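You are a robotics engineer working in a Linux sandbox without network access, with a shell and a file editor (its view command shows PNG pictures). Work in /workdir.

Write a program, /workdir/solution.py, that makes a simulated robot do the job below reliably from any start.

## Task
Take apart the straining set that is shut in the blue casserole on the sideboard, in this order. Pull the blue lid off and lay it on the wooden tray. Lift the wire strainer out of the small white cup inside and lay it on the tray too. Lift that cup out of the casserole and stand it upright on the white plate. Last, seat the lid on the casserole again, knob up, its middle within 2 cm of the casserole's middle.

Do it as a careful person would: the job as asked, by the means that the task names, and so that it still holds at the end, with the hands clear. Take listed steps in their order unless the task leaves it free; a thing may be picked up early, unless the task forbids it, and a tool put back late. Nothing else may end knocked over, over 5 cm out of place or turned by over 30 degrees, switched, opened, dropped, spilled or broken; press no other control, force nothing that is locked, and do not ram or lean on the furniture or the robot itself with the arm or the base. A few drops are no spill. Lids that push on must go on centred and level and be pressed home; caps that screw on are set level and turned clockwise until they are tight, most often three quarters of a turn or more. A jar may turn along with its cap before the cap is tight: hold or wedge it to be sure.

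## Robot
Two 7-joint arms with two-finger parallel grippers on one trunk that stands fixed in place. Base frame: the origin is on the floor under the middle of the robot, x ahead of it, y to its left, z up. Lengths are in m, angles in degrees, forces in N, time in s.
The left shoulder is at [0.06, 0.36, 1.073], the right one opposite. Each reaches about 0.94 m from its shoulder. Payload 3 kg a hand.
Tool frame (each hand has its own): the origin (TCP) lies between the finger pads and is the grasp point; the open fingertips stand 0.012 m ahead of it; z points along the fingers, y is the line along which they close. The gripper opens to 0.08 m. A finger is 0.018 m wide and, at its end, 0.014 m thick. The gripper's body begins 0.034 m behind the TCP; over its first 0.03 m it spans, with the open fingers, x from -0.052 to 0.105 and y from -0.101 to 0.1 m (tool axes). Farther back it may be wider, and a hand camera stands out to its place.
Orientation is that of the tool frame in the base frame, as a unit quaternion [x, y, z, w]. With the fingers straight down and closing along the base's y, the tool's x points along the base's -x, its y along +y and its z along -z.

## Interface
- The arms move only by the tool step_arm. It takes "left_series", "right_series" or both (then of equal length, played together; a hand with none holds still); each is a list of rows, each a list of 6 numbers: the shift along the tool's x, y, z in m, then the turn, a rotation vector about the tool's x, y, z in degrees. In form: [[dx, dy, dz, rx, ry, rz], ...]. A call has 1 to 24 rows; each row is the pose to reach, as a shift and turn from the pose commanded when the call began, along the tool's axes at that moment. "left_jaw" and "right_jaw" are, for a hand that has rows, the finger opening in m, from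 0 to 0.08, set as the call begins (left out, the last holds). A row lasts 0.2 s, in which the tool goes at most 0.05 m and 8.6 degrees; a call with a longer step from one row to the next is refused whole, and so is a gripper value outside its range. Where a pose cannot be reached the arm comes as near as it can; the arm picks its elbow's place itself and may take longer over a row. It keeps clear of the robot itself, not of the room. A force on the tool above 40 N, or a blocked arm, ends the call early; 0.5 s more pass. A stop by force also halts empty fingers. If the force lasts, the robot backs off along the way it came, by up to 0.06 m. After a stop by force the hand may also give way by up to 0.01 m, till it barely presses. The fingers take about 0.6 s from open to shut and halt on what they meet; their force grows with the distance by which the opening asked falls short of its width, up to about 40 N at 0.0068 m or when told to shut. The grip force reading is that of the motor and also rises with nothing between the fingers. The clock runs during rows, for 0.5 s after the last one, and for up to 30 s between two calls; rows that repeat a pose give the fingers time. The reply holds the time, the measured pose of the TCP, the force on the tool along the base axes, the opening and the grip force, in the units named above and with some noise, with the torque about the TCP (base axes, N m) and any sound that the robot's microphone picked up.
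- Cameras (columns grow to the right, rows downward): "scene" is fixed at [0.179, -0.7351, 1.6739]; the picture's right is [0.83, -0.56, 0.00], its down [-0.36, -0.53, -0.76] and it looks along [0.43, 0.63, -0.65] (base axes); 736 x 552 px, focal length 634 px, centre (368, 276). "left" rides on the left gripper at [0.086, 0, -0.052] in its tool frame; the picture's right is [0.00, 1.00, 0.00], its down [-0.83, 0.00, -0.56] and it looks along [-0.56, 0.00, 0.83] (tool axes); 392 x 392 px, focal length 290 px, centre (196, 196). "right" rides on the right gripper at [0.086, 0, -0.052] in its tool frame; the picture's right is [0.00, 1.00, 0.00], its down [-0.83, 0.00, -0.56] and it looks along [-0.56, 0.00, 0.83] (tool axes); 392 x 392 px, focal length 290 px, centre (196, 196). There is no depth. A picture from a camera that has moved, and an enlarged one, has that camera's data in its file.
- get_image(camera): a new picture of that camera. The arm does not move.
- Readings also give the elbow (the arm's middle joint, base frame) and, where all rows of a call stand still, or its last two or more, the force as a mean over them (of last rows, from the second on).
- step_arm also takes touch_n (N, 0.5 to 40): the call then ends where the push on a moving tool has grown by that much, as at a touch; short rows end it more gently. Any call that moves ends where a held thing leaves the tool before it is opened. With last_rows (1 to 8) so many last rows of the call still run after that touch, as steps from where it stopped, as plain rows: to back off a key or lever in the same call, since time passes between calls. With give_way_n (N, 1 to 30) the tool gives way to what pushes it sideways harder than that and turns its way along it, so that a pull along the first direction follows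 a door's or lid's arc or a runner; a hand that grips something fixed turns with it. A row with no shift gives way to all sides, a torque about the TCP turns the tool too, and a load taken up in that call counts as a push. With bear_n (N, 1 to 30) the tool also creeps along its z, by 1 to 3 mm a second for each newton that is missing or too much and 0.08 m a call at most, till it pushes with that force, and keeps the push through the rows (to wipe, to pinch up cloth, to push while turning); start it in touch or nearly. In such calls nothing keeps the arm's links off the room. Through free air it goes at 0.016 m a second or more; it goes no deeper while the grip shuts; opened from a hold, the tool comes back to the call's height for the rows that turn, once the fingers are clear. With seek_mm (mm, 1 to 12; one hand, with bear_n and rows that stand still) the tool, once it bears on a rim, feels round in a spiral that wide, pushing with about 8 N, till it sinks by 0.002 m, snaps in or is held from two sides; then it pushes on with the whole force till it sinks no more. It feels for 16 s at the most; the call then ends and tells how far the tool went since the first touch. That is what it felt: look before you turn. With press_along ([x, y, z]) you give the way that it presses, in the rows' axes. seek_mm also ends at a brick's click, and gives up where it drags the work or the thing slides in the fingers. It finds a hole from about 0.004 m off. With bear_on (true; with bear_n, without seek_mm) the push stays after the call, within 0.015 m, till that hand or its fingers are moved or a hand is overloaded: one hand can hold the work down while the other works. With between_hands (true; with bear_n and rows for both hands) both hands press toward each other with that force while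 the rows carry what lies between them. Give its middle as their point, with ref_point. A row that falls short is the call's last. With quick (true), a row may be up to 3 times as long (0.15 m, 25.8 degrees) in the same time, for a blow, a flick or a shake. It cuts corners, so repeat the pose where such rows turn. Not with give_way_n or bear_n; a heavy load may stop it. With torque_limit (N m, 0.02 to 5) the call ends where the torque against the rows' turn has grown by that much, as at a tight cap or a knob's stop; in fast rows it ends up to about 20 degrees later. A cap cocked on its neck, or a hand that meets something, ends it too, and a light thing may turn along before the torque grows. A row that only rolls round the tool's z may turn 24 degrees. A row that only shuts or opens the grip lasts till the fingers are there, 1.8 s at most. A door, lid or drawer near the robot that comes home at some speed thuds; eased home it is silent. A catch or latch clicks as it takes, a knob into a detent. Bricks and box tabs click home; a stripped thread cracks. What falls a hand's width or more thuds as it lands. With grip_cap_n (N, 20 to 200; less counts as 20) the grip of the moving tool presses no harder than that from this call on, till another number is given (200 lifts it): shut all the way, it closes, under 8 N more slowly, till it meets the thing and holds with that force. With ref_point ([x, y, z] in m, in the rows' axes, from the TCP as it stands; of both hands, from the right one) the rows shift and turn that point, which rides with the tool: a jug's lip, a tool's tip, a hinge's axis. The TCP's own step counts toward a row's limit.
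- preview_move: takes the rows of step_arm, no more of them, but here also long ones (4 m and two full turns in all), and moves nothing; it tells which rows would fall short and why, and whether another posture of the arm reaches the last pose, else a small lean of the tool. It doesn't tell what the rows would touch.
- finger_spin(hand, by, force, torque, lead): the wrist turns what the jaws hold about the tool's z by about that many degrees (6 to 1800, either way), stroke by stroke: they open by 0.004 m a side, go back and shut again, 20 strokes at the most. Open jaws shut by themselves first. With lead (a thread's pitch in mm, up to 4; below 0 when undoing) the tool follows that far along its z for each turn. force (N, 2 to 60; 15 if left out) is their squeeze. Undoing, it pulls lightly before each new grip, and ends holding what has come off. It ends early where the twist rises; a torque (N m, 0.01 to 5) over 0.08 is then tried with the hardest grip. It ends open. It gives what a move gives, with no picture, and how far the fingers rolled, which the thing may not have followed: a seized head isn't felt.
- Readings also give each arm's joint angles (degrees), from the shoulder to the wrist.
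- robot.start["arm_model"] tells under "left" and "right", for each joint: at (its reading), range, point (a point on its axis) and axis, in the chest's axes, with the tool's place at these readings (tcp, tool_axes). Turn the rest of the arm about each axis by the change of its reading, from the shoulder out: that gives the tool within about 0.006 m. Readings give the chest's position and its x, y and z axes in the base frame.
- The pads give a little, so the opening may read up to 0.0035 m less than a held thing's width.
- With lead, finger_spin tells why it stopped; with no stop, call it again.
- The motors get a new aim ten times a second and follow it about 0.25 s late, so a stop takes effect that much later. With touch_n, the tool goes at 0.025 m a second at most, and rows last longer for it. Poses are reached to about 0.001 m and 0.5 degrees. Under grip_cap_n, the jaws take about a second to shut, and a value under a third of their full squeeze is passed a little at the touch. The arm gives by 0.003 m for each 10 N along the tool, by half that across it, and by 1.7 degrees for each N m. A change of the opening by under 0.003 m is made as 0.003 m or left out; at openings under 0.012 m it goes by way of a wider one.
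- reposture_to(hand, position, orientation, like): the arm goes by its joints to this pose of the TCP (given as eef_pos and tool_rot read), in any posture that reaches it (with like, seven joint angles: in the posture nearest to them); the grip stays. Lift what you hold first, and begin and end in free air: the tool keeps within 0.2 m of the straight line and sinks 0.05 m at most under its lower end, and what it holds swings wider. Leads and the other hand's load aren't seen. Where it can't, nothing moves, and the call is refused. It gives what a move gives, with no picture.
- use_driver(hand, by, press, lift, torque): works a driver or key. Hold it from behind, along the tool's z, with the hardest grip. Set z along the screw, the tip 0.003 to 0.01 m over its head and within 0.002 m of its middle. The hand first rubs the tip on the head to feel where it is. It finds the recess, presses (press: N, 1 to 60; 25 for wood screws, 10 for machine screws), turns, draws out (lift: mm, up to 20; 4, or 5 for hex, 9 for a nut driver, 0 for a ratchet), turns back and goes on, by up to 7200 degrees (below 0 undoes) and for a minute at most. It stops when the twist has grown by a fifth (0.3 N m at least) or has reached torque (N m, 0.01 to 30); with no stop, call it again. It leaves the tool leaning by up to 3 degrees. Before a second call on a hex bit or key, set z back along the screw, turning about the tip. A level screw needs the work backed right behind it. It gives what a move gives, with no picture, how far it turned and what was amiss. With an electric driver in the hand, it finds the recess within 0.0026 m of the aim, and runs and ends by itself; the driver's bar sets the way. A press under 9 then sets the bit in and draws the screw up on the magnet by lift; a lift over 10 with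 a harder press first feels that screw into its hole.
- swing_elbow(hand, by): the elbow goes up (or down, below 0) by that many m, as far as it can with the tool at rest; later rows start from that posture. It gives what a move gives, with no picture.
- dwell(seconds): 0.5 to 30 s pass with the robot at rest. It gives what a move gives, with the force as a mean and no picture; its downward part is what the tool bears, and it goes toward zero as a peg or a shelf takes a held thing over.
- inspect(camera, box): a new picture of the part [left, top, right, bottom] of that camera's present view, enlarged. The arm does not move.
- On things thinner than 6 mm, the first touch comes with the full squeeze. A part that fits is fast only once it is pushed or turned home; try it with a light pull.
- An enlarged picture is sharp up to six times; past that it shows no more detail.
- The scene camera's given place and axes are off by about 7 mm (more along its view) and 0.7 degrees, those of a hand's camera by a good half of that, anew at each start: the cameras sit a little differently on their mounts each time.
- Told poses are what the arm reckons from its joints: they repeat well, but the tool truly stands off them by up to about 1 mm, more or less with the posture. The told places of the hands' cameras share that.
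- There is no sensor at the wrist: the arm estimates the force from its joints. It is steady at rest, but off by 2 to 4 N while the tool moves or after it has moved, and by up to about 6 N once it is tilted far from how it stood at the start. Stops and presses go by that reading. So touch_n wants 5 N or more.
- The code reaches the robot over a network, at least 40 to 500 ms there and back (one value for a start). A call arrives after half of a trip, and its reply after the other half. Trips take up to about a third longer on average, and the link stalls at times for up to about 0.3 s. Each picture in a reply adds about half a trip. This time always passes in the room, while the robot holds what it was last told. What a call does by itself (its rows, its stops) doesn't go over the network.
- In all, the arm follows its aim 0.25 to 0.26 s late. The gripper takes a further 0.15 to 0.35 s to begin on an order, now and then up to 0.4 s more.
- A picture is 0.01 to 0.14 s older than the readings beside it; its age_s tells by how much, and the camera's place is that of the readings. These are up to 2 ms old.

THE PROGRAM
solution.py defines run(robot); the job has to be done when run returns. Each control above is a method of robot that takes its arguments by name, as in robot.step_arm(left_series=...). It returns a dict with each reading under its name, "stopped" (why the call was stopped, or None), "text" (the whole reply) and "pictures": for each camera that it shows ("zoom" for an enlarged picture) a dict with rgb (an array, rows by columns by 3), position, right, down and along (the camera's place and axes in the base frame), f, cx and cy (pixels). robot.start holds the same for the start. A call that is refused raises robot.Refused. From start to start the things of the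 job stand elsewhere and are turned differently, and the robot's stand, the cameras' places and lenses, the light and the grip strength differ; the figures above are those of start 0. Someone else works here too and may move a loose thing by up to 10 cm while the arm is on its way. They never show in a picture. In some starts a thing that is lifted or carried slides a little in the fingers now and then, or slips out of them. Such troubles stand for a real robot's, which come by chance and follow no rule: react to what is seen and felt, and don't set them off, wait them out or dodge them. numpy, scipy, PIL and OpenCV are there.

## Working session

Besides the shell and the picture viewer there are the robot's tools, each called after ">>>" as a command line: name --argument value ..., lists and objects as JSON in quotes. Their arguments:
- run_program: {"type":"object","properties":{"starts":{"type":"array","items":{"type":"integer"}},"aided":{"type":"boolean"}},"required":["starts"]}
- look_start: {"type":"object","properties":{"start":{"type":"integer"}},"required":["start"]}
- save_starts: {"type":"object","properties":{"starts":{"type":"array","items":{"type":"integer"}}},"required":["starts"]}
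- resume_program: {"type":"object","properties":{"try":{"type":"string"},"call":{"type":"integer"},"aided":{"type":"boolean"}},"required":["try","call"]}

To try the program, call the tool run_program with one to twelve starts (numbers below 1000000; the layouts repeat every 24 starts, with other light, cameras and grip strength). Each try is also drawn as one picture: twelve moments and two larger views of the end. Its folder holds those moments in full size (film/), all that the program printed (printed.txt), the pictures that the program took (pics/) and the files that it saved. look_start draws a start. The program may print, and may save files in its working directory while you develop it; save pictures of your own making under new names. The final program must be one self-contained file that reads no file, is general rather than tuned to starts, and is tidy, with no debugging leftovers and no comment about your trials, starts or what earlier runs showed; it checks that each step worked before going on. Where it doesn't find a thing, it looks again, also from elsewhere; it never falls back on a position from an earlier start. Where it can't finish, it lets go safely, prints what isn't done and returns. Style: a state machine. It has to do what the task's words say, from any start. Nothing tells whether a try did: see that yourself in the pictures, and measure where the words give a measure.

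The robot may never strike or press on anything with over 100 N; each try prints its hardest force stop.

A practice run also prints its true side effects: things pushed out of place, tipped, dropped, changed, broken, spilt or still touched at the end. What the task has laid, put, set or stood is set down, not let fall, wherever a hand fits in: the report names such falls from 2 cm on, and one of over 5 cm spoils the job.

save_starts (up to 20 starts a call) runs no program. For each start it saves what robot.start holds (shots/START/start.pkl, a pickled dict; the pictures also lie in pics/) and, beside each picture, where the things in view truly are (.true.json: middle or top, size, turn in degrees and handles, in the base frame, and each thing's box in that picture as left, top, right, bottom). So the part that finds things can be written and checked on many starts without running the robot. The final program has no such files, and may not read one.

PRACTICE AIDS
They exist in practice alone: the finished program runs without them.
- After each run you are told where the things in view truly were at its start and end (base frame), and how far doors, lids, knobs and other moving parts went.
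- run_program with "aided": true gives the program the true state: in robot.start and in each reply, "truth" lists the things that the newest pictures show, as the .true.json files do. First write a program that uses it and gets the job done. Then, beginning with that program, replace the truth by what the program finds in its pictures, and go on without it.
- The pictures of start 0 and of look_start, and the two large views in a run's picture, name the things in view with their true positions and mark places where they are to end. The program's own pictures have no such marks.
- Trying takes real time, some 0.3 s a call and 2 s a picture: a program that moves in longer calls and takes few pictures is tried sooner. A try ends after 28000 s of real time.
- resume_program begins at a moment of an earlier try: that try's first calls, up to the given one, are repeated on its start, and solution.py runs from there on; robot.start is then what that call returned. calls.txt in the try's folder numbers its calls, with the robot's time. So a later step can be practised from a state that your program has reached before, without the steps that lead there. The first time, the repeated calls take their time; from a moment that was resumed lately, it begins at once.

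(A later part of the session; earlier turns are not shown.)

View /workdir/view/m.png

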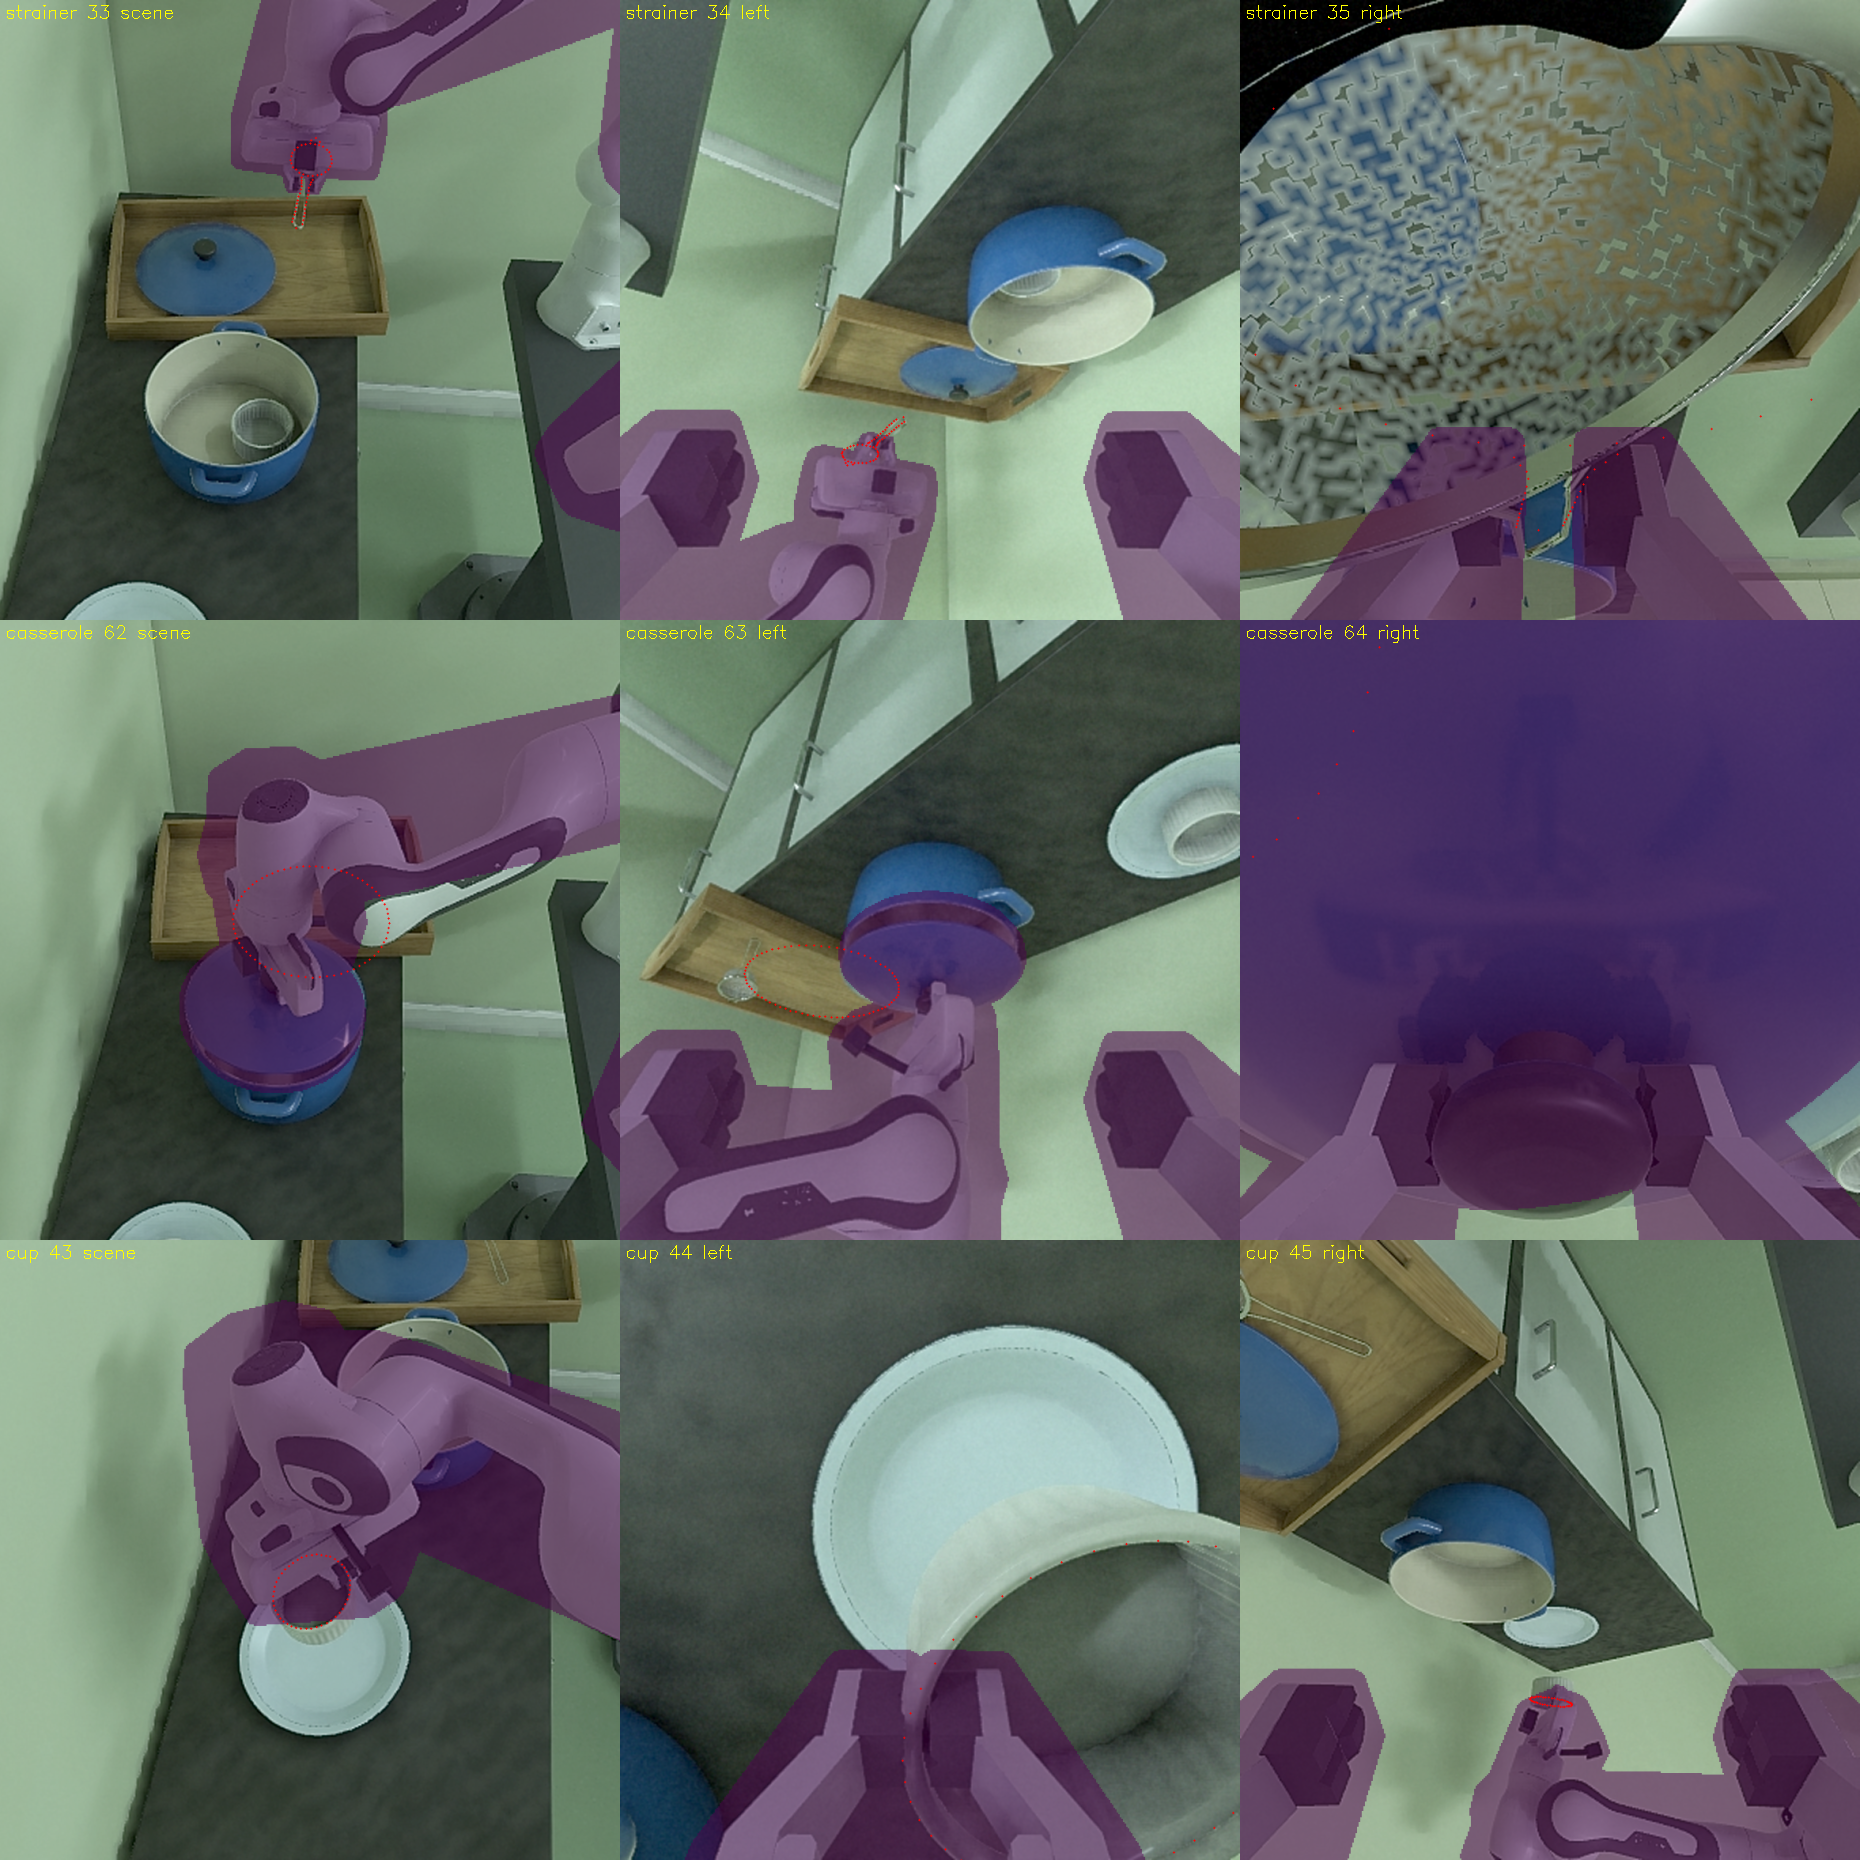

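```bash
cd /workdir && wc -l src/*.py tools/*.py && cat src/1_geometry.py src/2_things.py
```

```text
  126 src/1_geometry.py
  144 src/2_things.py
  232 src/3_sight.py
   84 src/4_hand.py
  234 src/5_plan.py
   97 src/6_body.py
  329 src/7_job.py
   40 tools/base.py
    6 tools/build.py
   76 tools/dev_tail.py
   11 tools/draw.py
   24 tools/geo1.py
   15 tools/geo2.py
   30 tools/geo3.py
   16 tools/geo4.py
   31 tools/geo5.py
    4 tools/lib.py
    9 tools/mont.py
   17 tools/montage.py
   11 tools/reach.py
   27 tools/showloc.py
   12 tools/t_arm.py
   17 tools/t_coarse.py
   38 tools/t_inside.py
   20 tools/t_map.py
   28 tools/t_plan.py
   15 tools/truth.py
   62 tools/vis.py
 1755 total
"""Take the straining set out of the blue casserole and shut the casserole again.

A state machine (class Job) does the four transfers in turn: the lid to the tray, the
strainer to the tray, the cup to the plate, the lid back on the casserole. Things are
found by fitting their outlines to the pictures; grips and set-down places are chosen
for reach and for the hand's clearance; every transfer is checked by grip, touch and
sight, and done again if it did not work.

Lengths are in m, angles in degrees, forces in N. A pose is a 4 x 4 matrix in the base
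frame, and most functions take whole stacks of poses.
"""
from dataclasses import dataclass, field
from enum import Enum, auto
from itertools import product

import cv2
import numpy as np
from scipy.optimize import least_squares
from scipy.spatial import ConvexHull
from scipy.spatial.transform import Rotation


# ------------------------------------------------------------------------ geometry

def shift(x=0.0, y=0.0, z=0.0):
    """Pure translations; the arguments broadcast."""
    offset = np.stack(np.broadcast_arrays(x, y, z), -1)
    poses = np.tile(np.eye(4), offset.shape[:-1] + (1, 1))
    poses[..., :3, 3] = offset
    return poses


def turn(x=0.0, y=0.0, z=0.0):
    """Pure rotations by a rotation vector; the arguments broadcast."""
    vector = np.stack(np.broadcast_arrays(x, y, z), -1).astype(float)
    poses = np.tile(np.eye(4), vector.shape[:-1] + (1, 1))
    matrices = Rotation.from_rotvec(vector.reshape(-1, 3), degrees=True).as_matrix()
    poses[..., :3, :3] = matrices.reshape(vector.shape + (3,))
    return poses


def make_pose(position, rotation):
    pose = shift(*position)
    pose[:3, :3] = rotation.as_matrix()
    return pose


def nudge(poses, steps):
    """Poses shifted along the base axes and turned about their own, by rows of six."""
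    steps = np.moveaxis(steps, -1, 0)
    return shift(*steps[:3]) @ poses @ turn(*steps[3:])


def raised(poses, height):
    return shift(z=height) @ poses


def inverse(poses):
    return np.linalg.inv(poses)


def place_of(poses):
    return poses[..., :3, 3]


def transform(poses, points):
    return points @ np.swapaxes(poses[..., :3, :3], -1, -2) + poses[..., None, :3, 3]


def rotation_vector(pose):
    return Rotation.from_matrix(pose[:3, :3]).as_rotvec(degrees=True)


def lean_of(poses):
    """Angle between a pose's z axis and the vertical."""
    return np.degrees(np.arccos(np.clip(poses[..., 2, 2], -1, 1)))


def gap_xy(a, b):
    return np.linalg.norm(place_of(a)[..., :2] - place_of(b)[..., :2], axis=-1)


def dot(a, b):
    return (a * b).sum(-1)


def unit(vectors):
    return vectors / np.maximum(np.linalg.norm(vectors, axis=-1, keepdims=True), 1e-9)


def wrap(angle, middle=0.0):
    return (angle - middle + 180) % 360 - 180 + middle


def ramp(value, zero, one):
    return np.clip((value - zero) / (one - zero), 0, 1)


def grid(*axes):
    """All combinations of the given values, as one flat array for each axis."""
    return [values.ravel() for values in np.meshgrid(*axes, indexing="ij")]


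def span(half, step):
    count = int(round(half / step))
    return np.arange(-count, count + 1) * step


def circle(radius, z=0.0, count=48):
    """Points and tangents of a circle about the z axis."""
    angle = np.linspace(0, 2 * np.pi, count, endpoint=False)
    cos, sin = np.cos(angle), np.sin(angle)
    return np.c_[radius * cos, radius * sin, np.full(count, z)], np.c_[-sin, cos, 0 * cos]


def line(start, end, count):
    """Points and tangents along a straight edge."""
    start, end = np.array(start, float), np.array(end, float)
    share = (np.arange(count)[:, None] + 0.5) / count
    return start + share * (end - start), np.tile(unit(end - start), (count, 1))


def box(xs, ys, zs):
    return np.array(list(product(xs, ys, zs)), float)


# -------------------------------------------------------------------------- things

TOP = 0.82                  # height of the sideboard's top
POT_RIM = 0.111             # heights over the sideboard's top
POT_FLOOR = 0.006
TRAY_FLOOR = 0.009
PLATE_RIM = 0.020
PLATE_FLOOR = 0.007
TRAY_INSIDE = np.array([0.219, 0.144])      # half length and half width within the walls
LID_RADIUS = 0.1224
LID_SKIRT = 0.0095          # the lid's rim over its lowest edge
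LID_SEATED = 0.0025         # the lid's rim over the casserole's when it is shut
KNOB_GRIP = 0.042           # where the knob is gripped, over the lid's rim
CUP_HEIGHT = 0.046
CUP_WALL = 0.0425           # radius of the middle of the cup's wall
SIEVE_RING = 0.0335
SIEVE_GRIPS = (0.058, 0.08, 0.1)        # places on the handle, from the middle of the ring
SIEVE_LENGTH = 0.14         # from the middle of the ring to the end of the handle
SIEVE_DEPTH = 0.0335        # the ring's middle over a flat top that the strainer lies on
SIEVE_PITCH = 13.0          # slope of the handle when it lies there


@dataclass
class Shape:
    """A thing's outline, colours and solid parts, in its own frame."""
    curves: list            # (points, tangents[, direction from which they are seen])
    patches: list           # (points, colour, weight)
    coarse: float           # widest and narrowest blur of its edges in the search
    fine: float
    rings: list             # solids: (inner radius, outer radius, top)
    blocks: list = field(default_factory=list)      # (x, y, half x, half y, top)

    def __post_init__(self):
        self.round = not self.blocks
        self.points = np.concatenate([curve[0] for curve in self.curves])
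        self.tangents = np.concatenate([curve[1] for curve in self.curves])
        self.facing = np.concatenate([np.tile(curve[2] if len(curve) > 2 else (0, 0, 0),
                                              (len(curve[0]), 1)) for curve in self.curves])

    def misfit(self, pose, other):
        """How far the outline at one pose lies from that at the other, at the most."""
        if self.round:
            other = other @ turn(z=rotation_vector(inverse(other) @ pose)[2])
        return np.linalg.norm(transform(pose, self.points) - transform(other, self.points), axis=1).max()

    def distance(self, pose, points, flat=False):
        """From base-frame points to the solids; with flat, as seen from above."""
        x, y, z = np.moveaxis(transform(inverse(pose), points), -1, 0)
        radius = np.hypot(x, y)
        parts = [(np.maximum(inner - radius, radius - outer), top)
                 for inner, outer, top in self.rings]
        parts += [(np.maximum(abs(x - bx) - half_x, abs(y - by) - half_y), top)
                  for bx, by, half_x, half_y, top in self.blocks]
        nearest = np.inf
        for beside, top in parts:
            above = -1.0 if flat else z - top
            outside = np.hypot(np.maximum(beside, 0), np.maximum(above, 0))
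            nearest = np.minimum(nearest, outside + np.minimum(np.maximum(beside, above), 0))
        return nearest


def tray_shape():
    """Origin under the middle of the floor, x along the long side."""
    length, width, side, end = 0.23, 0.155, 0.044, 0.062
    curves, blocks = [], []
    for s in (-1, 1):
        curves += [
            (*line((-length, s * width, 0), (length, s * width, 0), 20), (0, s, 0)),
            (*line((-length, s * width, side), (length, s * width, side), 20), (0, -s, 0)),
            (*line((s * length, -width, 0), (s * length, width, 0), 16), (s, 0, 0)),
            (*line((s * length, -0.07, end), (s * length, 0.07, end), 8), (-s, 0, 0))]
        curves += [(*line((s * length, t * 0.075, end), (s * length, t * width, side), 4),
                    (-s, 0, 0)) for t in (-1, 1)]
        blocks += [(0, s * 0.1495, length, 0.0055, side), (s * 0.2245, 0, 0.0055, width, end)]
    inside = np.r_[box(span(0.2, 0.08), (-0.13, 0.13), [0.02]),
                   box((-0.21, 0.21), (-0.11, 0, 0.11), [0.02])]
    around = np.r_[box(span(0.2, 0.1), (-0.2, 0.2), [0.02]),
                   box((-0.28, 0.28), (-0.11, 0, 0.11), [0.02])]
    return Shape(curves, [(inside, "wood", 1.5), (around, "wood", -1.5)], 0.012, 0.001, [],
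                 blocks + [(0, 0, length, width, TRAY_FLOOR)])


def strainer_shape():
    """Origin in the middle of the ring, x along the handle, z out of the bowl."""
    curves = [circle(SIEVE_RING, count=28), line((-0.0465, -0.005, 0), (-0.0465, 0.005, 0), 1),
              line((SIEVE_LENGTH, -0.004, 0), (SIEVE_LENGTH, 0.004, 0), 1)]
    for s in (-1, 1):
        curves += [line((0.037, s * 0.0097, 0), (0.053, s * 0.006, 0), 3),
                   line((0.053, s * 0.006, 0), (0.133, s * 0.008, 0), 11),
                   line((-0.044, s * 0.0075, 0), (-0.037, s * 0.0075, 0), 1)]
    return Shape(curves, [(circle(0.015, -0.004, 8)[0], "mesh", 0.5)], 0.004, 0.0016,
                 [(-1, 0.036, 0.002)], [(0.046, 0, 0.095, 0.01, 0.002)])


# Round things have their origin in the middle of the rim.
SHAPES = {
    "lid": Shape([circle(LID_RADIUS, count=72), circle(0.0198, 0.0455, 12)],
                 [(np.r_[circle(0.06, 0.015, 8)[0], circle(0.1, 0.006, 16)[0]], "blue", 1.0),
                  (circle(0.008, 0.05, 4)[0], "blue", -0.4)], 0.01, 0.0007,
                 [(-1, 0.123, 0.01), (-1, 0.09, 0.017), (-1, 0.055, 0.023), (-1, 0.021, 0.052)]),
    "casserole": Shape([circle(0.119, count=72)],
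                       [(circle(0.09, 0, 16)[0], "blue", -0.5),
                        (circle(0.1, 0, 16)[0], "dark", -0.5)], 0.01, 0.0016,
                       [(0.114, 0.155, 0), (-1, 0.12, POT_FLOOR - POT_RIM)]),
    "plate": Shape([circle(0.105, count=60)],
                   [(np.r_[circle(0.06, -0.01, 6)[0], circle(0.09, 0, 12)[0]], "white", 1.0),
                    (circle(0.125, 0, 16)[0], "dark", 0.7)], 0.01, 0.0007,
                   [(0.075, 0.105, 0.001), (-1, 0.1, PLATE_FLOOR - PLATE_RIM)]),
    "cup": Shape([circle(CUP_WALL)], [], 0.004, 0.002,
                 [(0.04, 0.045, 0.002), (-1, 0.045, -0.038)]),
    "tray": tray_shape(),
    "strainer": strainer_shape(),
}

# How each thing may lie: (height over the sideboard's top, slope).
STANCES = {
    "lid": [(POT_RIM + LID_SEATED, 0), (TRAY_FLOOR + LID_SKIRT, 0), (0.05, 0), (0.085, 0)],
    "casserole": [(POT_RIM, 0)],
    "plate": [(PLATE_RIM, 0)],
    "cup": [(POT_FLOOR + CUP_HEIGHT, 0)],
    "tray": [(0, 0)],
    "strainer": [(0.085, 21), (0.07, 12), (0.055, 0), (TRAY_FLOOR + SIEVE_DEPTH, SIEVE_PITCH)],
}
# How far the things that are carried reach below their outline.
BELOW = {"lid": LID_SKIRT, "cup": CUP_HEIGHT, "strainer": 0.0}
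# The leeway of a search, as the six numbers of nudge().
FREEDOM = {
    "lid": np.array([0.012, 0.012, 0.008, 4, 4, 0]),
    "casserole": np.array([0.012, 0.012, 0, 0, 0, 0]),
    "plate": np.array([0.012, 0.012, 0, 0, 0, 0]),
    "cup": np.array([0.004, 0.004, 0.003, 2, 2, 0]),
    "tray": np.array([0.02, 0.02, 0, 0, 0, 7]),
    "strainer": np.array([0.005, 0.005, 0.005, 5, 5, 4]),
}
SLIDING = np.array([1, 1, 0, 0, 0, 1])      # the part of that leeway that keeps it level


def stances(name, place):
    """The poses that a thing may have at that place."""
    headings = {"tray": np.arange(0, 180, 15), "strainer": np.arange(0, 360, 8)}.get(name, [0])
    return np.concatenate([shift(*place[:2], TOP + height) @ turn(z=headings) @ turn(y=slope)
                           for height, slope in STANCES[name]])
```

```bash
cd /workdir && cat src/3_sight.py src/4_hand.py
```

```text
# --------------------------------------------------------------------------- sight

MOUNT_LEEWAY = np.array([0.003] * 3 + [0.3] * 3)    # how far a hand's camera may sit off
# The least likeness and support at which a thing counts as found.
CONVINCING = {"lid": (0.6, 0.6), "casserole": (0.3, 0.6), "plate": (1.2, 0.6),
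              "cup": (0.25, 0.5), "tray": (0.7, 0.5), "strainer": (0.45, 0.55)}


class View:
    """One picture, with its camera and the image measures that outlines are fitted to."""

    def __init__(self, camera, picture, mounts):
        self.camera = camera
        self.mounts = mounts        # by camera: how it truly sits against what is told
        axes = np.array([picture["right"], picture["down"], picture["along"]]).T
        self.told = make_pose(picture["position"], Rotation.from_matrix(axes))
        self.focal = picture["f"]
        self.centre = np.array([picture["cx"], picture["cy"]], np.float32) - 0.5
        self.rgb = picture["rgb"].astype(np.float32)
        self.free = np.ones(self.rgb.shape[:2], np.float32)
        self.cache = {}

        tone = cv2.GaussianBlur(np.sqrt(self.rgb / 255), (0, 0), 0.8)
        dx = cv2.Sobel(tone, cv2.CV_32F, 1, 0) / 8
        dy = cv2.Sobel(tone, cv2.CV_32F, 0, 1) / 8
        self.energy = (dx * dx + dy * dy).sum(-1)
        self.grain = 6 * float(np.quantile(self.energy, 0.4)) + 2e-5
        # Edge directions as doubled angles, so that both flanks of a wire agree.
        self.direction = np.dstack([(dy * dy - dx * dx).sum(-1), -2 * (dx * dy).sum(-1)])

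    @property
    def pose(self):
        return self.told @ self.mounts[self.camera]

    def pixels(self, points):
        """Picture places of points in the camera's frame; far off for those behind it."""
        depth = points[..., 2:]
        places = self.centre + self.focal * points[..., :2] / np.maximum(depth, 0.01)
        return np.where(depth > 0.01, places, np.float32(-1e4))

    def hide(self, points, radius):
        """Leave out of all fits what lies behind a convex body about these points."""
        local = transform(inverse(self.pose), points)
        local = local[local[:, 2] > 0.02]
        if len(local):
            spread = (local[:, None] + circle(radius, count=12)[0]).reshape(-1, 3)
            outline = cv2.convexHull(self.pixels(spread).clip(-3e4, 3e4).astype(np.int32))
            cv2.fillConvexPoly(self.free, outline, 0.0)

    def colour(self, name):
        """How much each pixel is of that kind, from 0 to 1, and whether it is free."""
        if name not in self.cache:
            red, green, blue = np.moveaxis(np.log(cv2.GaussianBlur(self.rgb, (0, 0), 2) + 4), -1, 0)
            if name == "blue":
                share = ramp(blue - red, 0.45, 0.65) * ramp(blue - green, 0.02, 0.14)
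            elif name == "wood":
                share = ramp(red - blue, 0.28, 0.45) * ramp(red - green, -0.14, -0.04)
            elif name == "white":
                share = ramp(green, 4.2, 4.6) * ramp(abs(blue - green + 0.05), 0.24, 0.14)
            elif name == "dark":
                share = ramp(green, 4.3, 3.9)
            else:
                aligned = np.linalg.norm(cv2.GaussianBlur(self.direction, (0, 0), 3), axis=-1)
                jumbled = cv2.GaussianBlur(self.energy, (0, 0), 3) - aligned
                share = ramp(jumbled / self.grain, 0.5, 3.0)
            self.cache[name] = np.dstack([share, self.free]).astype(np.float32)
        return self.cache[name]

    def edges(self, blur, distance, even):
        """The edge field, blurred by so many metres at that distance, and what is free.

        With even, faint and strong edges count alike.
        """
        level = max(round(2 * np.log2(blur * self.focal / max(distance, 0.05))), -1)
        if (level, even) not in self.cache:
            sigma = 2 ** (level / 2)
            power = self.energy + self.grain
            scale = max(1.0, sigma / 2) / power if even else 1 / np.sqrt(power * self.grain)
            flow = cv2.GaussianBlur(self.direction * (scale * self.free)[..., None], (0, 0), sigma)
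            self.cache[level, even] = np.dstack([flow, self.free]).astype(np.float32)
        return self.cache[level, even]


def sample(image, places):
    places = places.astype(np.float32)
    return cv2.remap(image, places[..., 0], places[..., 1], cv2.INTER_LINEAR)


def outline_in(view, shape, poses, every=1):
    """Picture places and directions of a shape's outline, and which of it faces the camera."""
    local = (inverse(view.pose) @ poses).astype(np.float32)
    turned = np.swapaxes(local[..., :3, :3], -1, -2)
    points = transform(local, shape.points[::every].astype(np.float32))
    tangents = shape.tangents[::every].astype(np.float32) @ turned
    facing = (shape.facing[::every].astype(np.float32) @ turned * points).sum(-1) <= 0
    along = unit(tangents[..., :2] * points[..., 2:] - points[..., :2] * tangents[..., 2:])
    return view.pixels(points), along, facing


def agreement(flow, along):
    """How well the sampled edge field runs along the given directions."""
    x, y = along[..., 0], along[..., 1]
    return flow[..., 0] * (x * x - y * y) + flow[..., 1] * 2 * x * y


def distance_from(view, poses):
    return float(np.median(np.linalg.norm(place_of(poses) - place_of(view.pose), axis=-1)))


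def likeness(shape, poses, views, blur, every=1):
    """For each pose, how much the pictures look as if the shape stood there."""
    if len(poses) > 8000:
        return np.concatenate([likeness(shape, part, views, blur, every)
                               for part in np.array_split(poses, len(poses) // 4000)])
    found, seen = 0.0, 0.15 * len(shape.points[::every])
    for view in views:
        places, along, facing = outline_in(view, shape, poses, every)
        flow = sample(view.edges(blur, distance_from(view, poses), True), places)
        found = found + (np.minimum(agreement(flow, along), 0.9) * facing).sum(-1)
        seen = seen + (np.maximum(flow[..., 2], 0.25) * facing).sum(-1)
    score = found / seen
    for points, colour, weight in shape.patches:
        found, seen = 0.0, 0.15 * len(points)
        for view in views:
            local = (inverse(view.pose) @ poses).astype(np.float32)
            share = sample(view.colour(colour), view.pixels(transform(local, points)))
            found = found + (share[..., 0] * share[..., 1]).sum(-1)
            seen = seen + share[..., 1].sum(-1)
        score = score + weight * found / seen
    return score


def nearest_edges(view, shape, pose, reach):
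    """For each outline point, the best edge across it within so many pixels."""
    places, along, facing = outline_in(view, shape, pose)
    across = np.c_[-along[:, 1], along[:, 0]]
    offsets = span(reach + 0.5, 0.5)
    flow = sample(view.edges(shape.fine, distance_from(view, pose), False),
                  places[:, None] + offsets[:, None] * across[:, None])
    strength = agreement(flow, along[:, None])
    best = strength[:, 1:-1].argmax(1) + 1
    before, peak, after = (strength[np.arange(len(best)), best + k] for k in (-1, 0, 1))
    offset = offsets[best] + 0.25 * (before - after) / np.minimum(before - 2 * peak + after, -1e-6)
    seen = facing & (flow[..., 2].min(1) > 0.99)
    good = seen & (peak > 0.35) & (peak >= np.maximum(before, after))
    return places + offset[:, None] * across, across, good, seen


def solve(sightings, mounts=None):
    """Least-squares fit of outlines to matched edges; returns the poses.

    A sighting is (shape, pose, freedom, matches), and a match is (view, its nearest_edges).
    If the cameras' mounts are given, these are fitted too.
    """
    cameras = list(mounts or ())
    leeway = np.array([sighting[2] for sighting in sightings]
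                      + [MOUNT_LEEWAY * (2 if name == "scene" else 1) for name in cameras])
    loose = leeway > 0

    def poses_for(values):
        steps = np.zeros(leeway.shape)
        steps[loose] = values * leeway[loose]
        for camera, step in zip(cameras, steps[len(sightings):]):
            mounts[camera] = nudge(np.eye(4), step)
        return [nudge(sighting[1], step) for sighting, step in zip(sightings, steps)]

    def misfit(values):
        errors = [np.zeros(0)]
        for pose, (shape, _, _, matches) in zip(poses_for(values), sightings):
            for view, (target, across, good, _) in matches:
                places = view.pixels(transform(inverse(view.pose) @ pose, shape.points))
                errors.append(dot(places - target, across)[good])
        errors = np.concatenate(errors)
        return np.r_[values, 0.7 * np.sign(errors) * np.sqrt(np.log1p((errors / 0.7) ** 2))]

    return poses_for(least_squares(misfit, np.zeros(loose.sum()), max_nfev=40, ftol=1e-4).x)


def fit(shape, pose, freedom, views):
    """Draw a pose that is nearly right onto the edges."""
    for reach in (4, 2.5, 2):
        matches = [(view, nearest_edges(view, shape, pose, reach)) for view in views]
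        pose = solve([(shape, pose, freedom, matches)])[0]
    return pose


def support(shape, pose, views):
    """The share of the visible outline that lies on edges, and how much of it is visible."""
    matches = [nearest_edges(view, shape, pose, 2) for view in views]
    good = sum(match[2].sum() for match in matches)
    seen = sum(match[3].sum() for match in matches)
    return good / max(seen, 1), seen / len(shape.points)


def search(shape, seeds, freedom, views, keep=6):
    """The pose near one of the seeds that matches the pictures best, and its likeness."""
    random = np.random.default_rng(0)
    scores = likeness(shape, seeds, views, shape.coarse, every=2)
    best = []
    while len(best) < keep and scores.max() > -np.inf:
        best.append(seeds[scores.argmax()])
        apart = np.linalg.norm(place_of(seeds) - place_of(best[-1]), axis=-1)
        scores[apart < 3 * shape.coarse] = -np.inf
    best = np.array(best)
    for scale in np.geomspace(1, 0.12, 9):
        steps = random.normal(size=(len(best), 120, 6)) * freedom * scale
        steps[:, 0] = 0
        tries = nudge(best[:, None], steps)
        blur = max(shape.coarse * scale, shape.fine, 0.002)
        scores = likeness(shape, tries.reshape(-1, 4, 4), views, blur).reshape(len(best), -1)
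        best = tries[np.arange(len(best)), scores.argmax(1)]
    return best[scores.max(1).argmax()], scores.max()


def locate(name, views, guesses, radius, sliding=False, rough=False):
    """The thing's pose within that radius of one of the guesses, or None if it isn't seen.

    With sliding it keeps the guess's height and slope; with rough, the cameras need not agree.
    """
    shape, freedom = SHAPES[name], FREEDOM[name] * (SLIDING if sliding else 1)
    x, y = grid(*[span(radius, 1.5 * freedom[0])] * 2)
    near = np.hypot(x, y) <= radius + freedom[0]
    seeds = (shift(x[near], y[near])[:, None] @ guesses).reshape(-1, 4, 4)
    pose, score = search(shape, seeds, freedom, views)
    least_score, least_share = CONVINCING[name]
    if score < least_score:
        return None
    pose = fit(shape, pose, freedom, views)
    share, seen = support(shape, pose, views)
    return pose if seen >= 0.25 and (rough or share >= least_share) else None


# ------------------------------------------------------------------- hand and arm

SIDE = {"left": 1, "right": -1}
OTHER = {"left": "right", "right": "left"}
DOWN = turn(y=180)                                  # a tool with its fingers straight down
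CAMERA = shift(0.086, 0, -0.052) @ turn(y=-34)      # on the tool; z is the line of sight
UPPER_ARM, FOREARM, FOREARM_BEND = 0.3266, 0.3928, 12.1
WRIST_BACK, WRIST_ASIDE = 0.207, 0.088

PALM = np.r_[box((-0.02, 0.02), np.linspace(-0.101, 0.101, 17), [-0.034]),
             box((-0.028, 0.028), (-0.102, 0.102), (-0.06, -0.085, -0.11)),
             box((-0.052, -0.035), (-0.013, 0.013), [-0.045]),
             box([-0.052], (-0.013, 0.013), (-0.064, -0.082))]
LENS = np.array([(x, y, z) for y in (-0.013, 0.013) for x, z in
                 ((0.077, -0.061), (0.096, -0.047), (0.103, -0.057), (0.111, -0.067))])
CUFF = np.r_[circle(0.05, -0.11, 8)[0], circle(0.06, -0.17, 8)[0], circle(0.06, -0.29, 8)[0]]


def finger(side, opening):
    """Points on one finger, in the tool's frame."""
    points = np.r_[box((-0.009, 0, 0.009), (0, 0.007, 0.014), [0.012]),
                   box((-0.009, 0.009), [0.016], [-0.006]),
                   box((-0.011, 0.011), (0, 0.026), (-0.024, -0.034))]
    return (points + (0, opening / 2, 0)) * (1, side, 1)


def shoulder_of(hand):
    return np.array([0.06, 0.36 * SIDE[hand], 1.073])


def bearing_of(hand, points):
    """Direction from the shoulder, seen from above."""
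    offset = points - shoulder_of(hand)
    return np.degrees(np.arctan2(offset[..., 1], offset[..., 0]))


def posture(hand, tools):
    """For tool poses, with the elbow up: the wrist's place, the last joint's angle, and
    how much reach is to spare (joint limits count too, at 2 mm a degree)."""
    axis, up = tools[..., :3, 2], np.array([0, 0, 1.0])
    flange = place_of(tools) - WRIST_BACK * axis - shoulder_of(hand)
    forearm = outward = unit(flange * (1, 1, 0))
    for _ in range(4):
        aside = unit(forearm - dot(forearm, axis)[..., None] * axis)
        wrist = flange - WRIST_ASIDE * aside
        length = np.linalg.norm(wrist, axis=-1)
        cosine = (FOREARM ** 2 + length ** 2 - UPPER_ARM ** 2) / (2 * FOREARM * length)
        slope = (np.arcsin(wrist[..., 2] / length) - np.arccos(cosine.clip(-1, 1))
                 - np.radians(FOREARM_BEND))[..., None]
        forearm = np.cos(slope) * unit(wrist * (1, 1, 0)) + np.sin(slope) * up
    bend = np.degrees(np.arccos(dot(forearm, axis).clip(-1, 1))) * np.sign(dot(aside, outward))
    twist = np.degrees(np.arctan2(-dot(aside, tools[..., :3, 1]), -dot(aside, tools[..., :3, 0])))
    twist = wrap(SIDE[hand] * twist, -45)
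    spare = np.min([UPPER_ARM + FOREARM - 0.003 - length, length - 0.245,
                    0.002 * (bend - 12), 0.002 * (152 - abs(twist + 45))], axis=0)
    return wrist + shoulder_of(hand), twist, spare


def looking(target, heading, slant, distance):
    """Tool poses whose camera looks at the target, slant degrees off the vertical."""
    return (shift(*target) @ turn(z=heading) @ DOWN @ turn(y=-slant) @ shift(z=-distance)
            @ inverse(CAMERA))


def heading_and_lean(tool):
    """A tool's orientation as a turn about the vertical and then a level rotation vector."""
    _, _, z, w = Rotation.from_matrix((tool @ DOWN)[:3, :3]).as_quat()
    heading = 2 * np.degrees(np.arctan2(z, w))
    return heading, rotation_vector(tool @ DOWN @ turn(z=-heading))


def route(hand, start, end, pace):
    """Poses along a straight line, turning the way round that the last joint allows."""
    ends = np.array([start, end])
    (heading, lean), (last_heading, last_lean) = map(heading_and_lean, ends)
    turning = SIDE[hand] * np.diff(posture(hand, ends)[1]) + np.diff(bearing_of(hand, place_of(ends)))
    turning = wrap(last_heading - heading, turning[0])
    travel, leaning = place_of(end) - place_of(start), last_lean - lean
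    count = 1 + int(max(np.linalg.norm(travel) / pace, np.linalg.norm([turning, *leaning]) / 7))
    share = np.arange(1, count + 1) / count
    return (shift(*(place_of(start) + share[:, None] * travel).T)
            @ turn(*(lean + share[:, None] * leaning).T) @ turn(z=heading + share * turning) @ DOWN)
```

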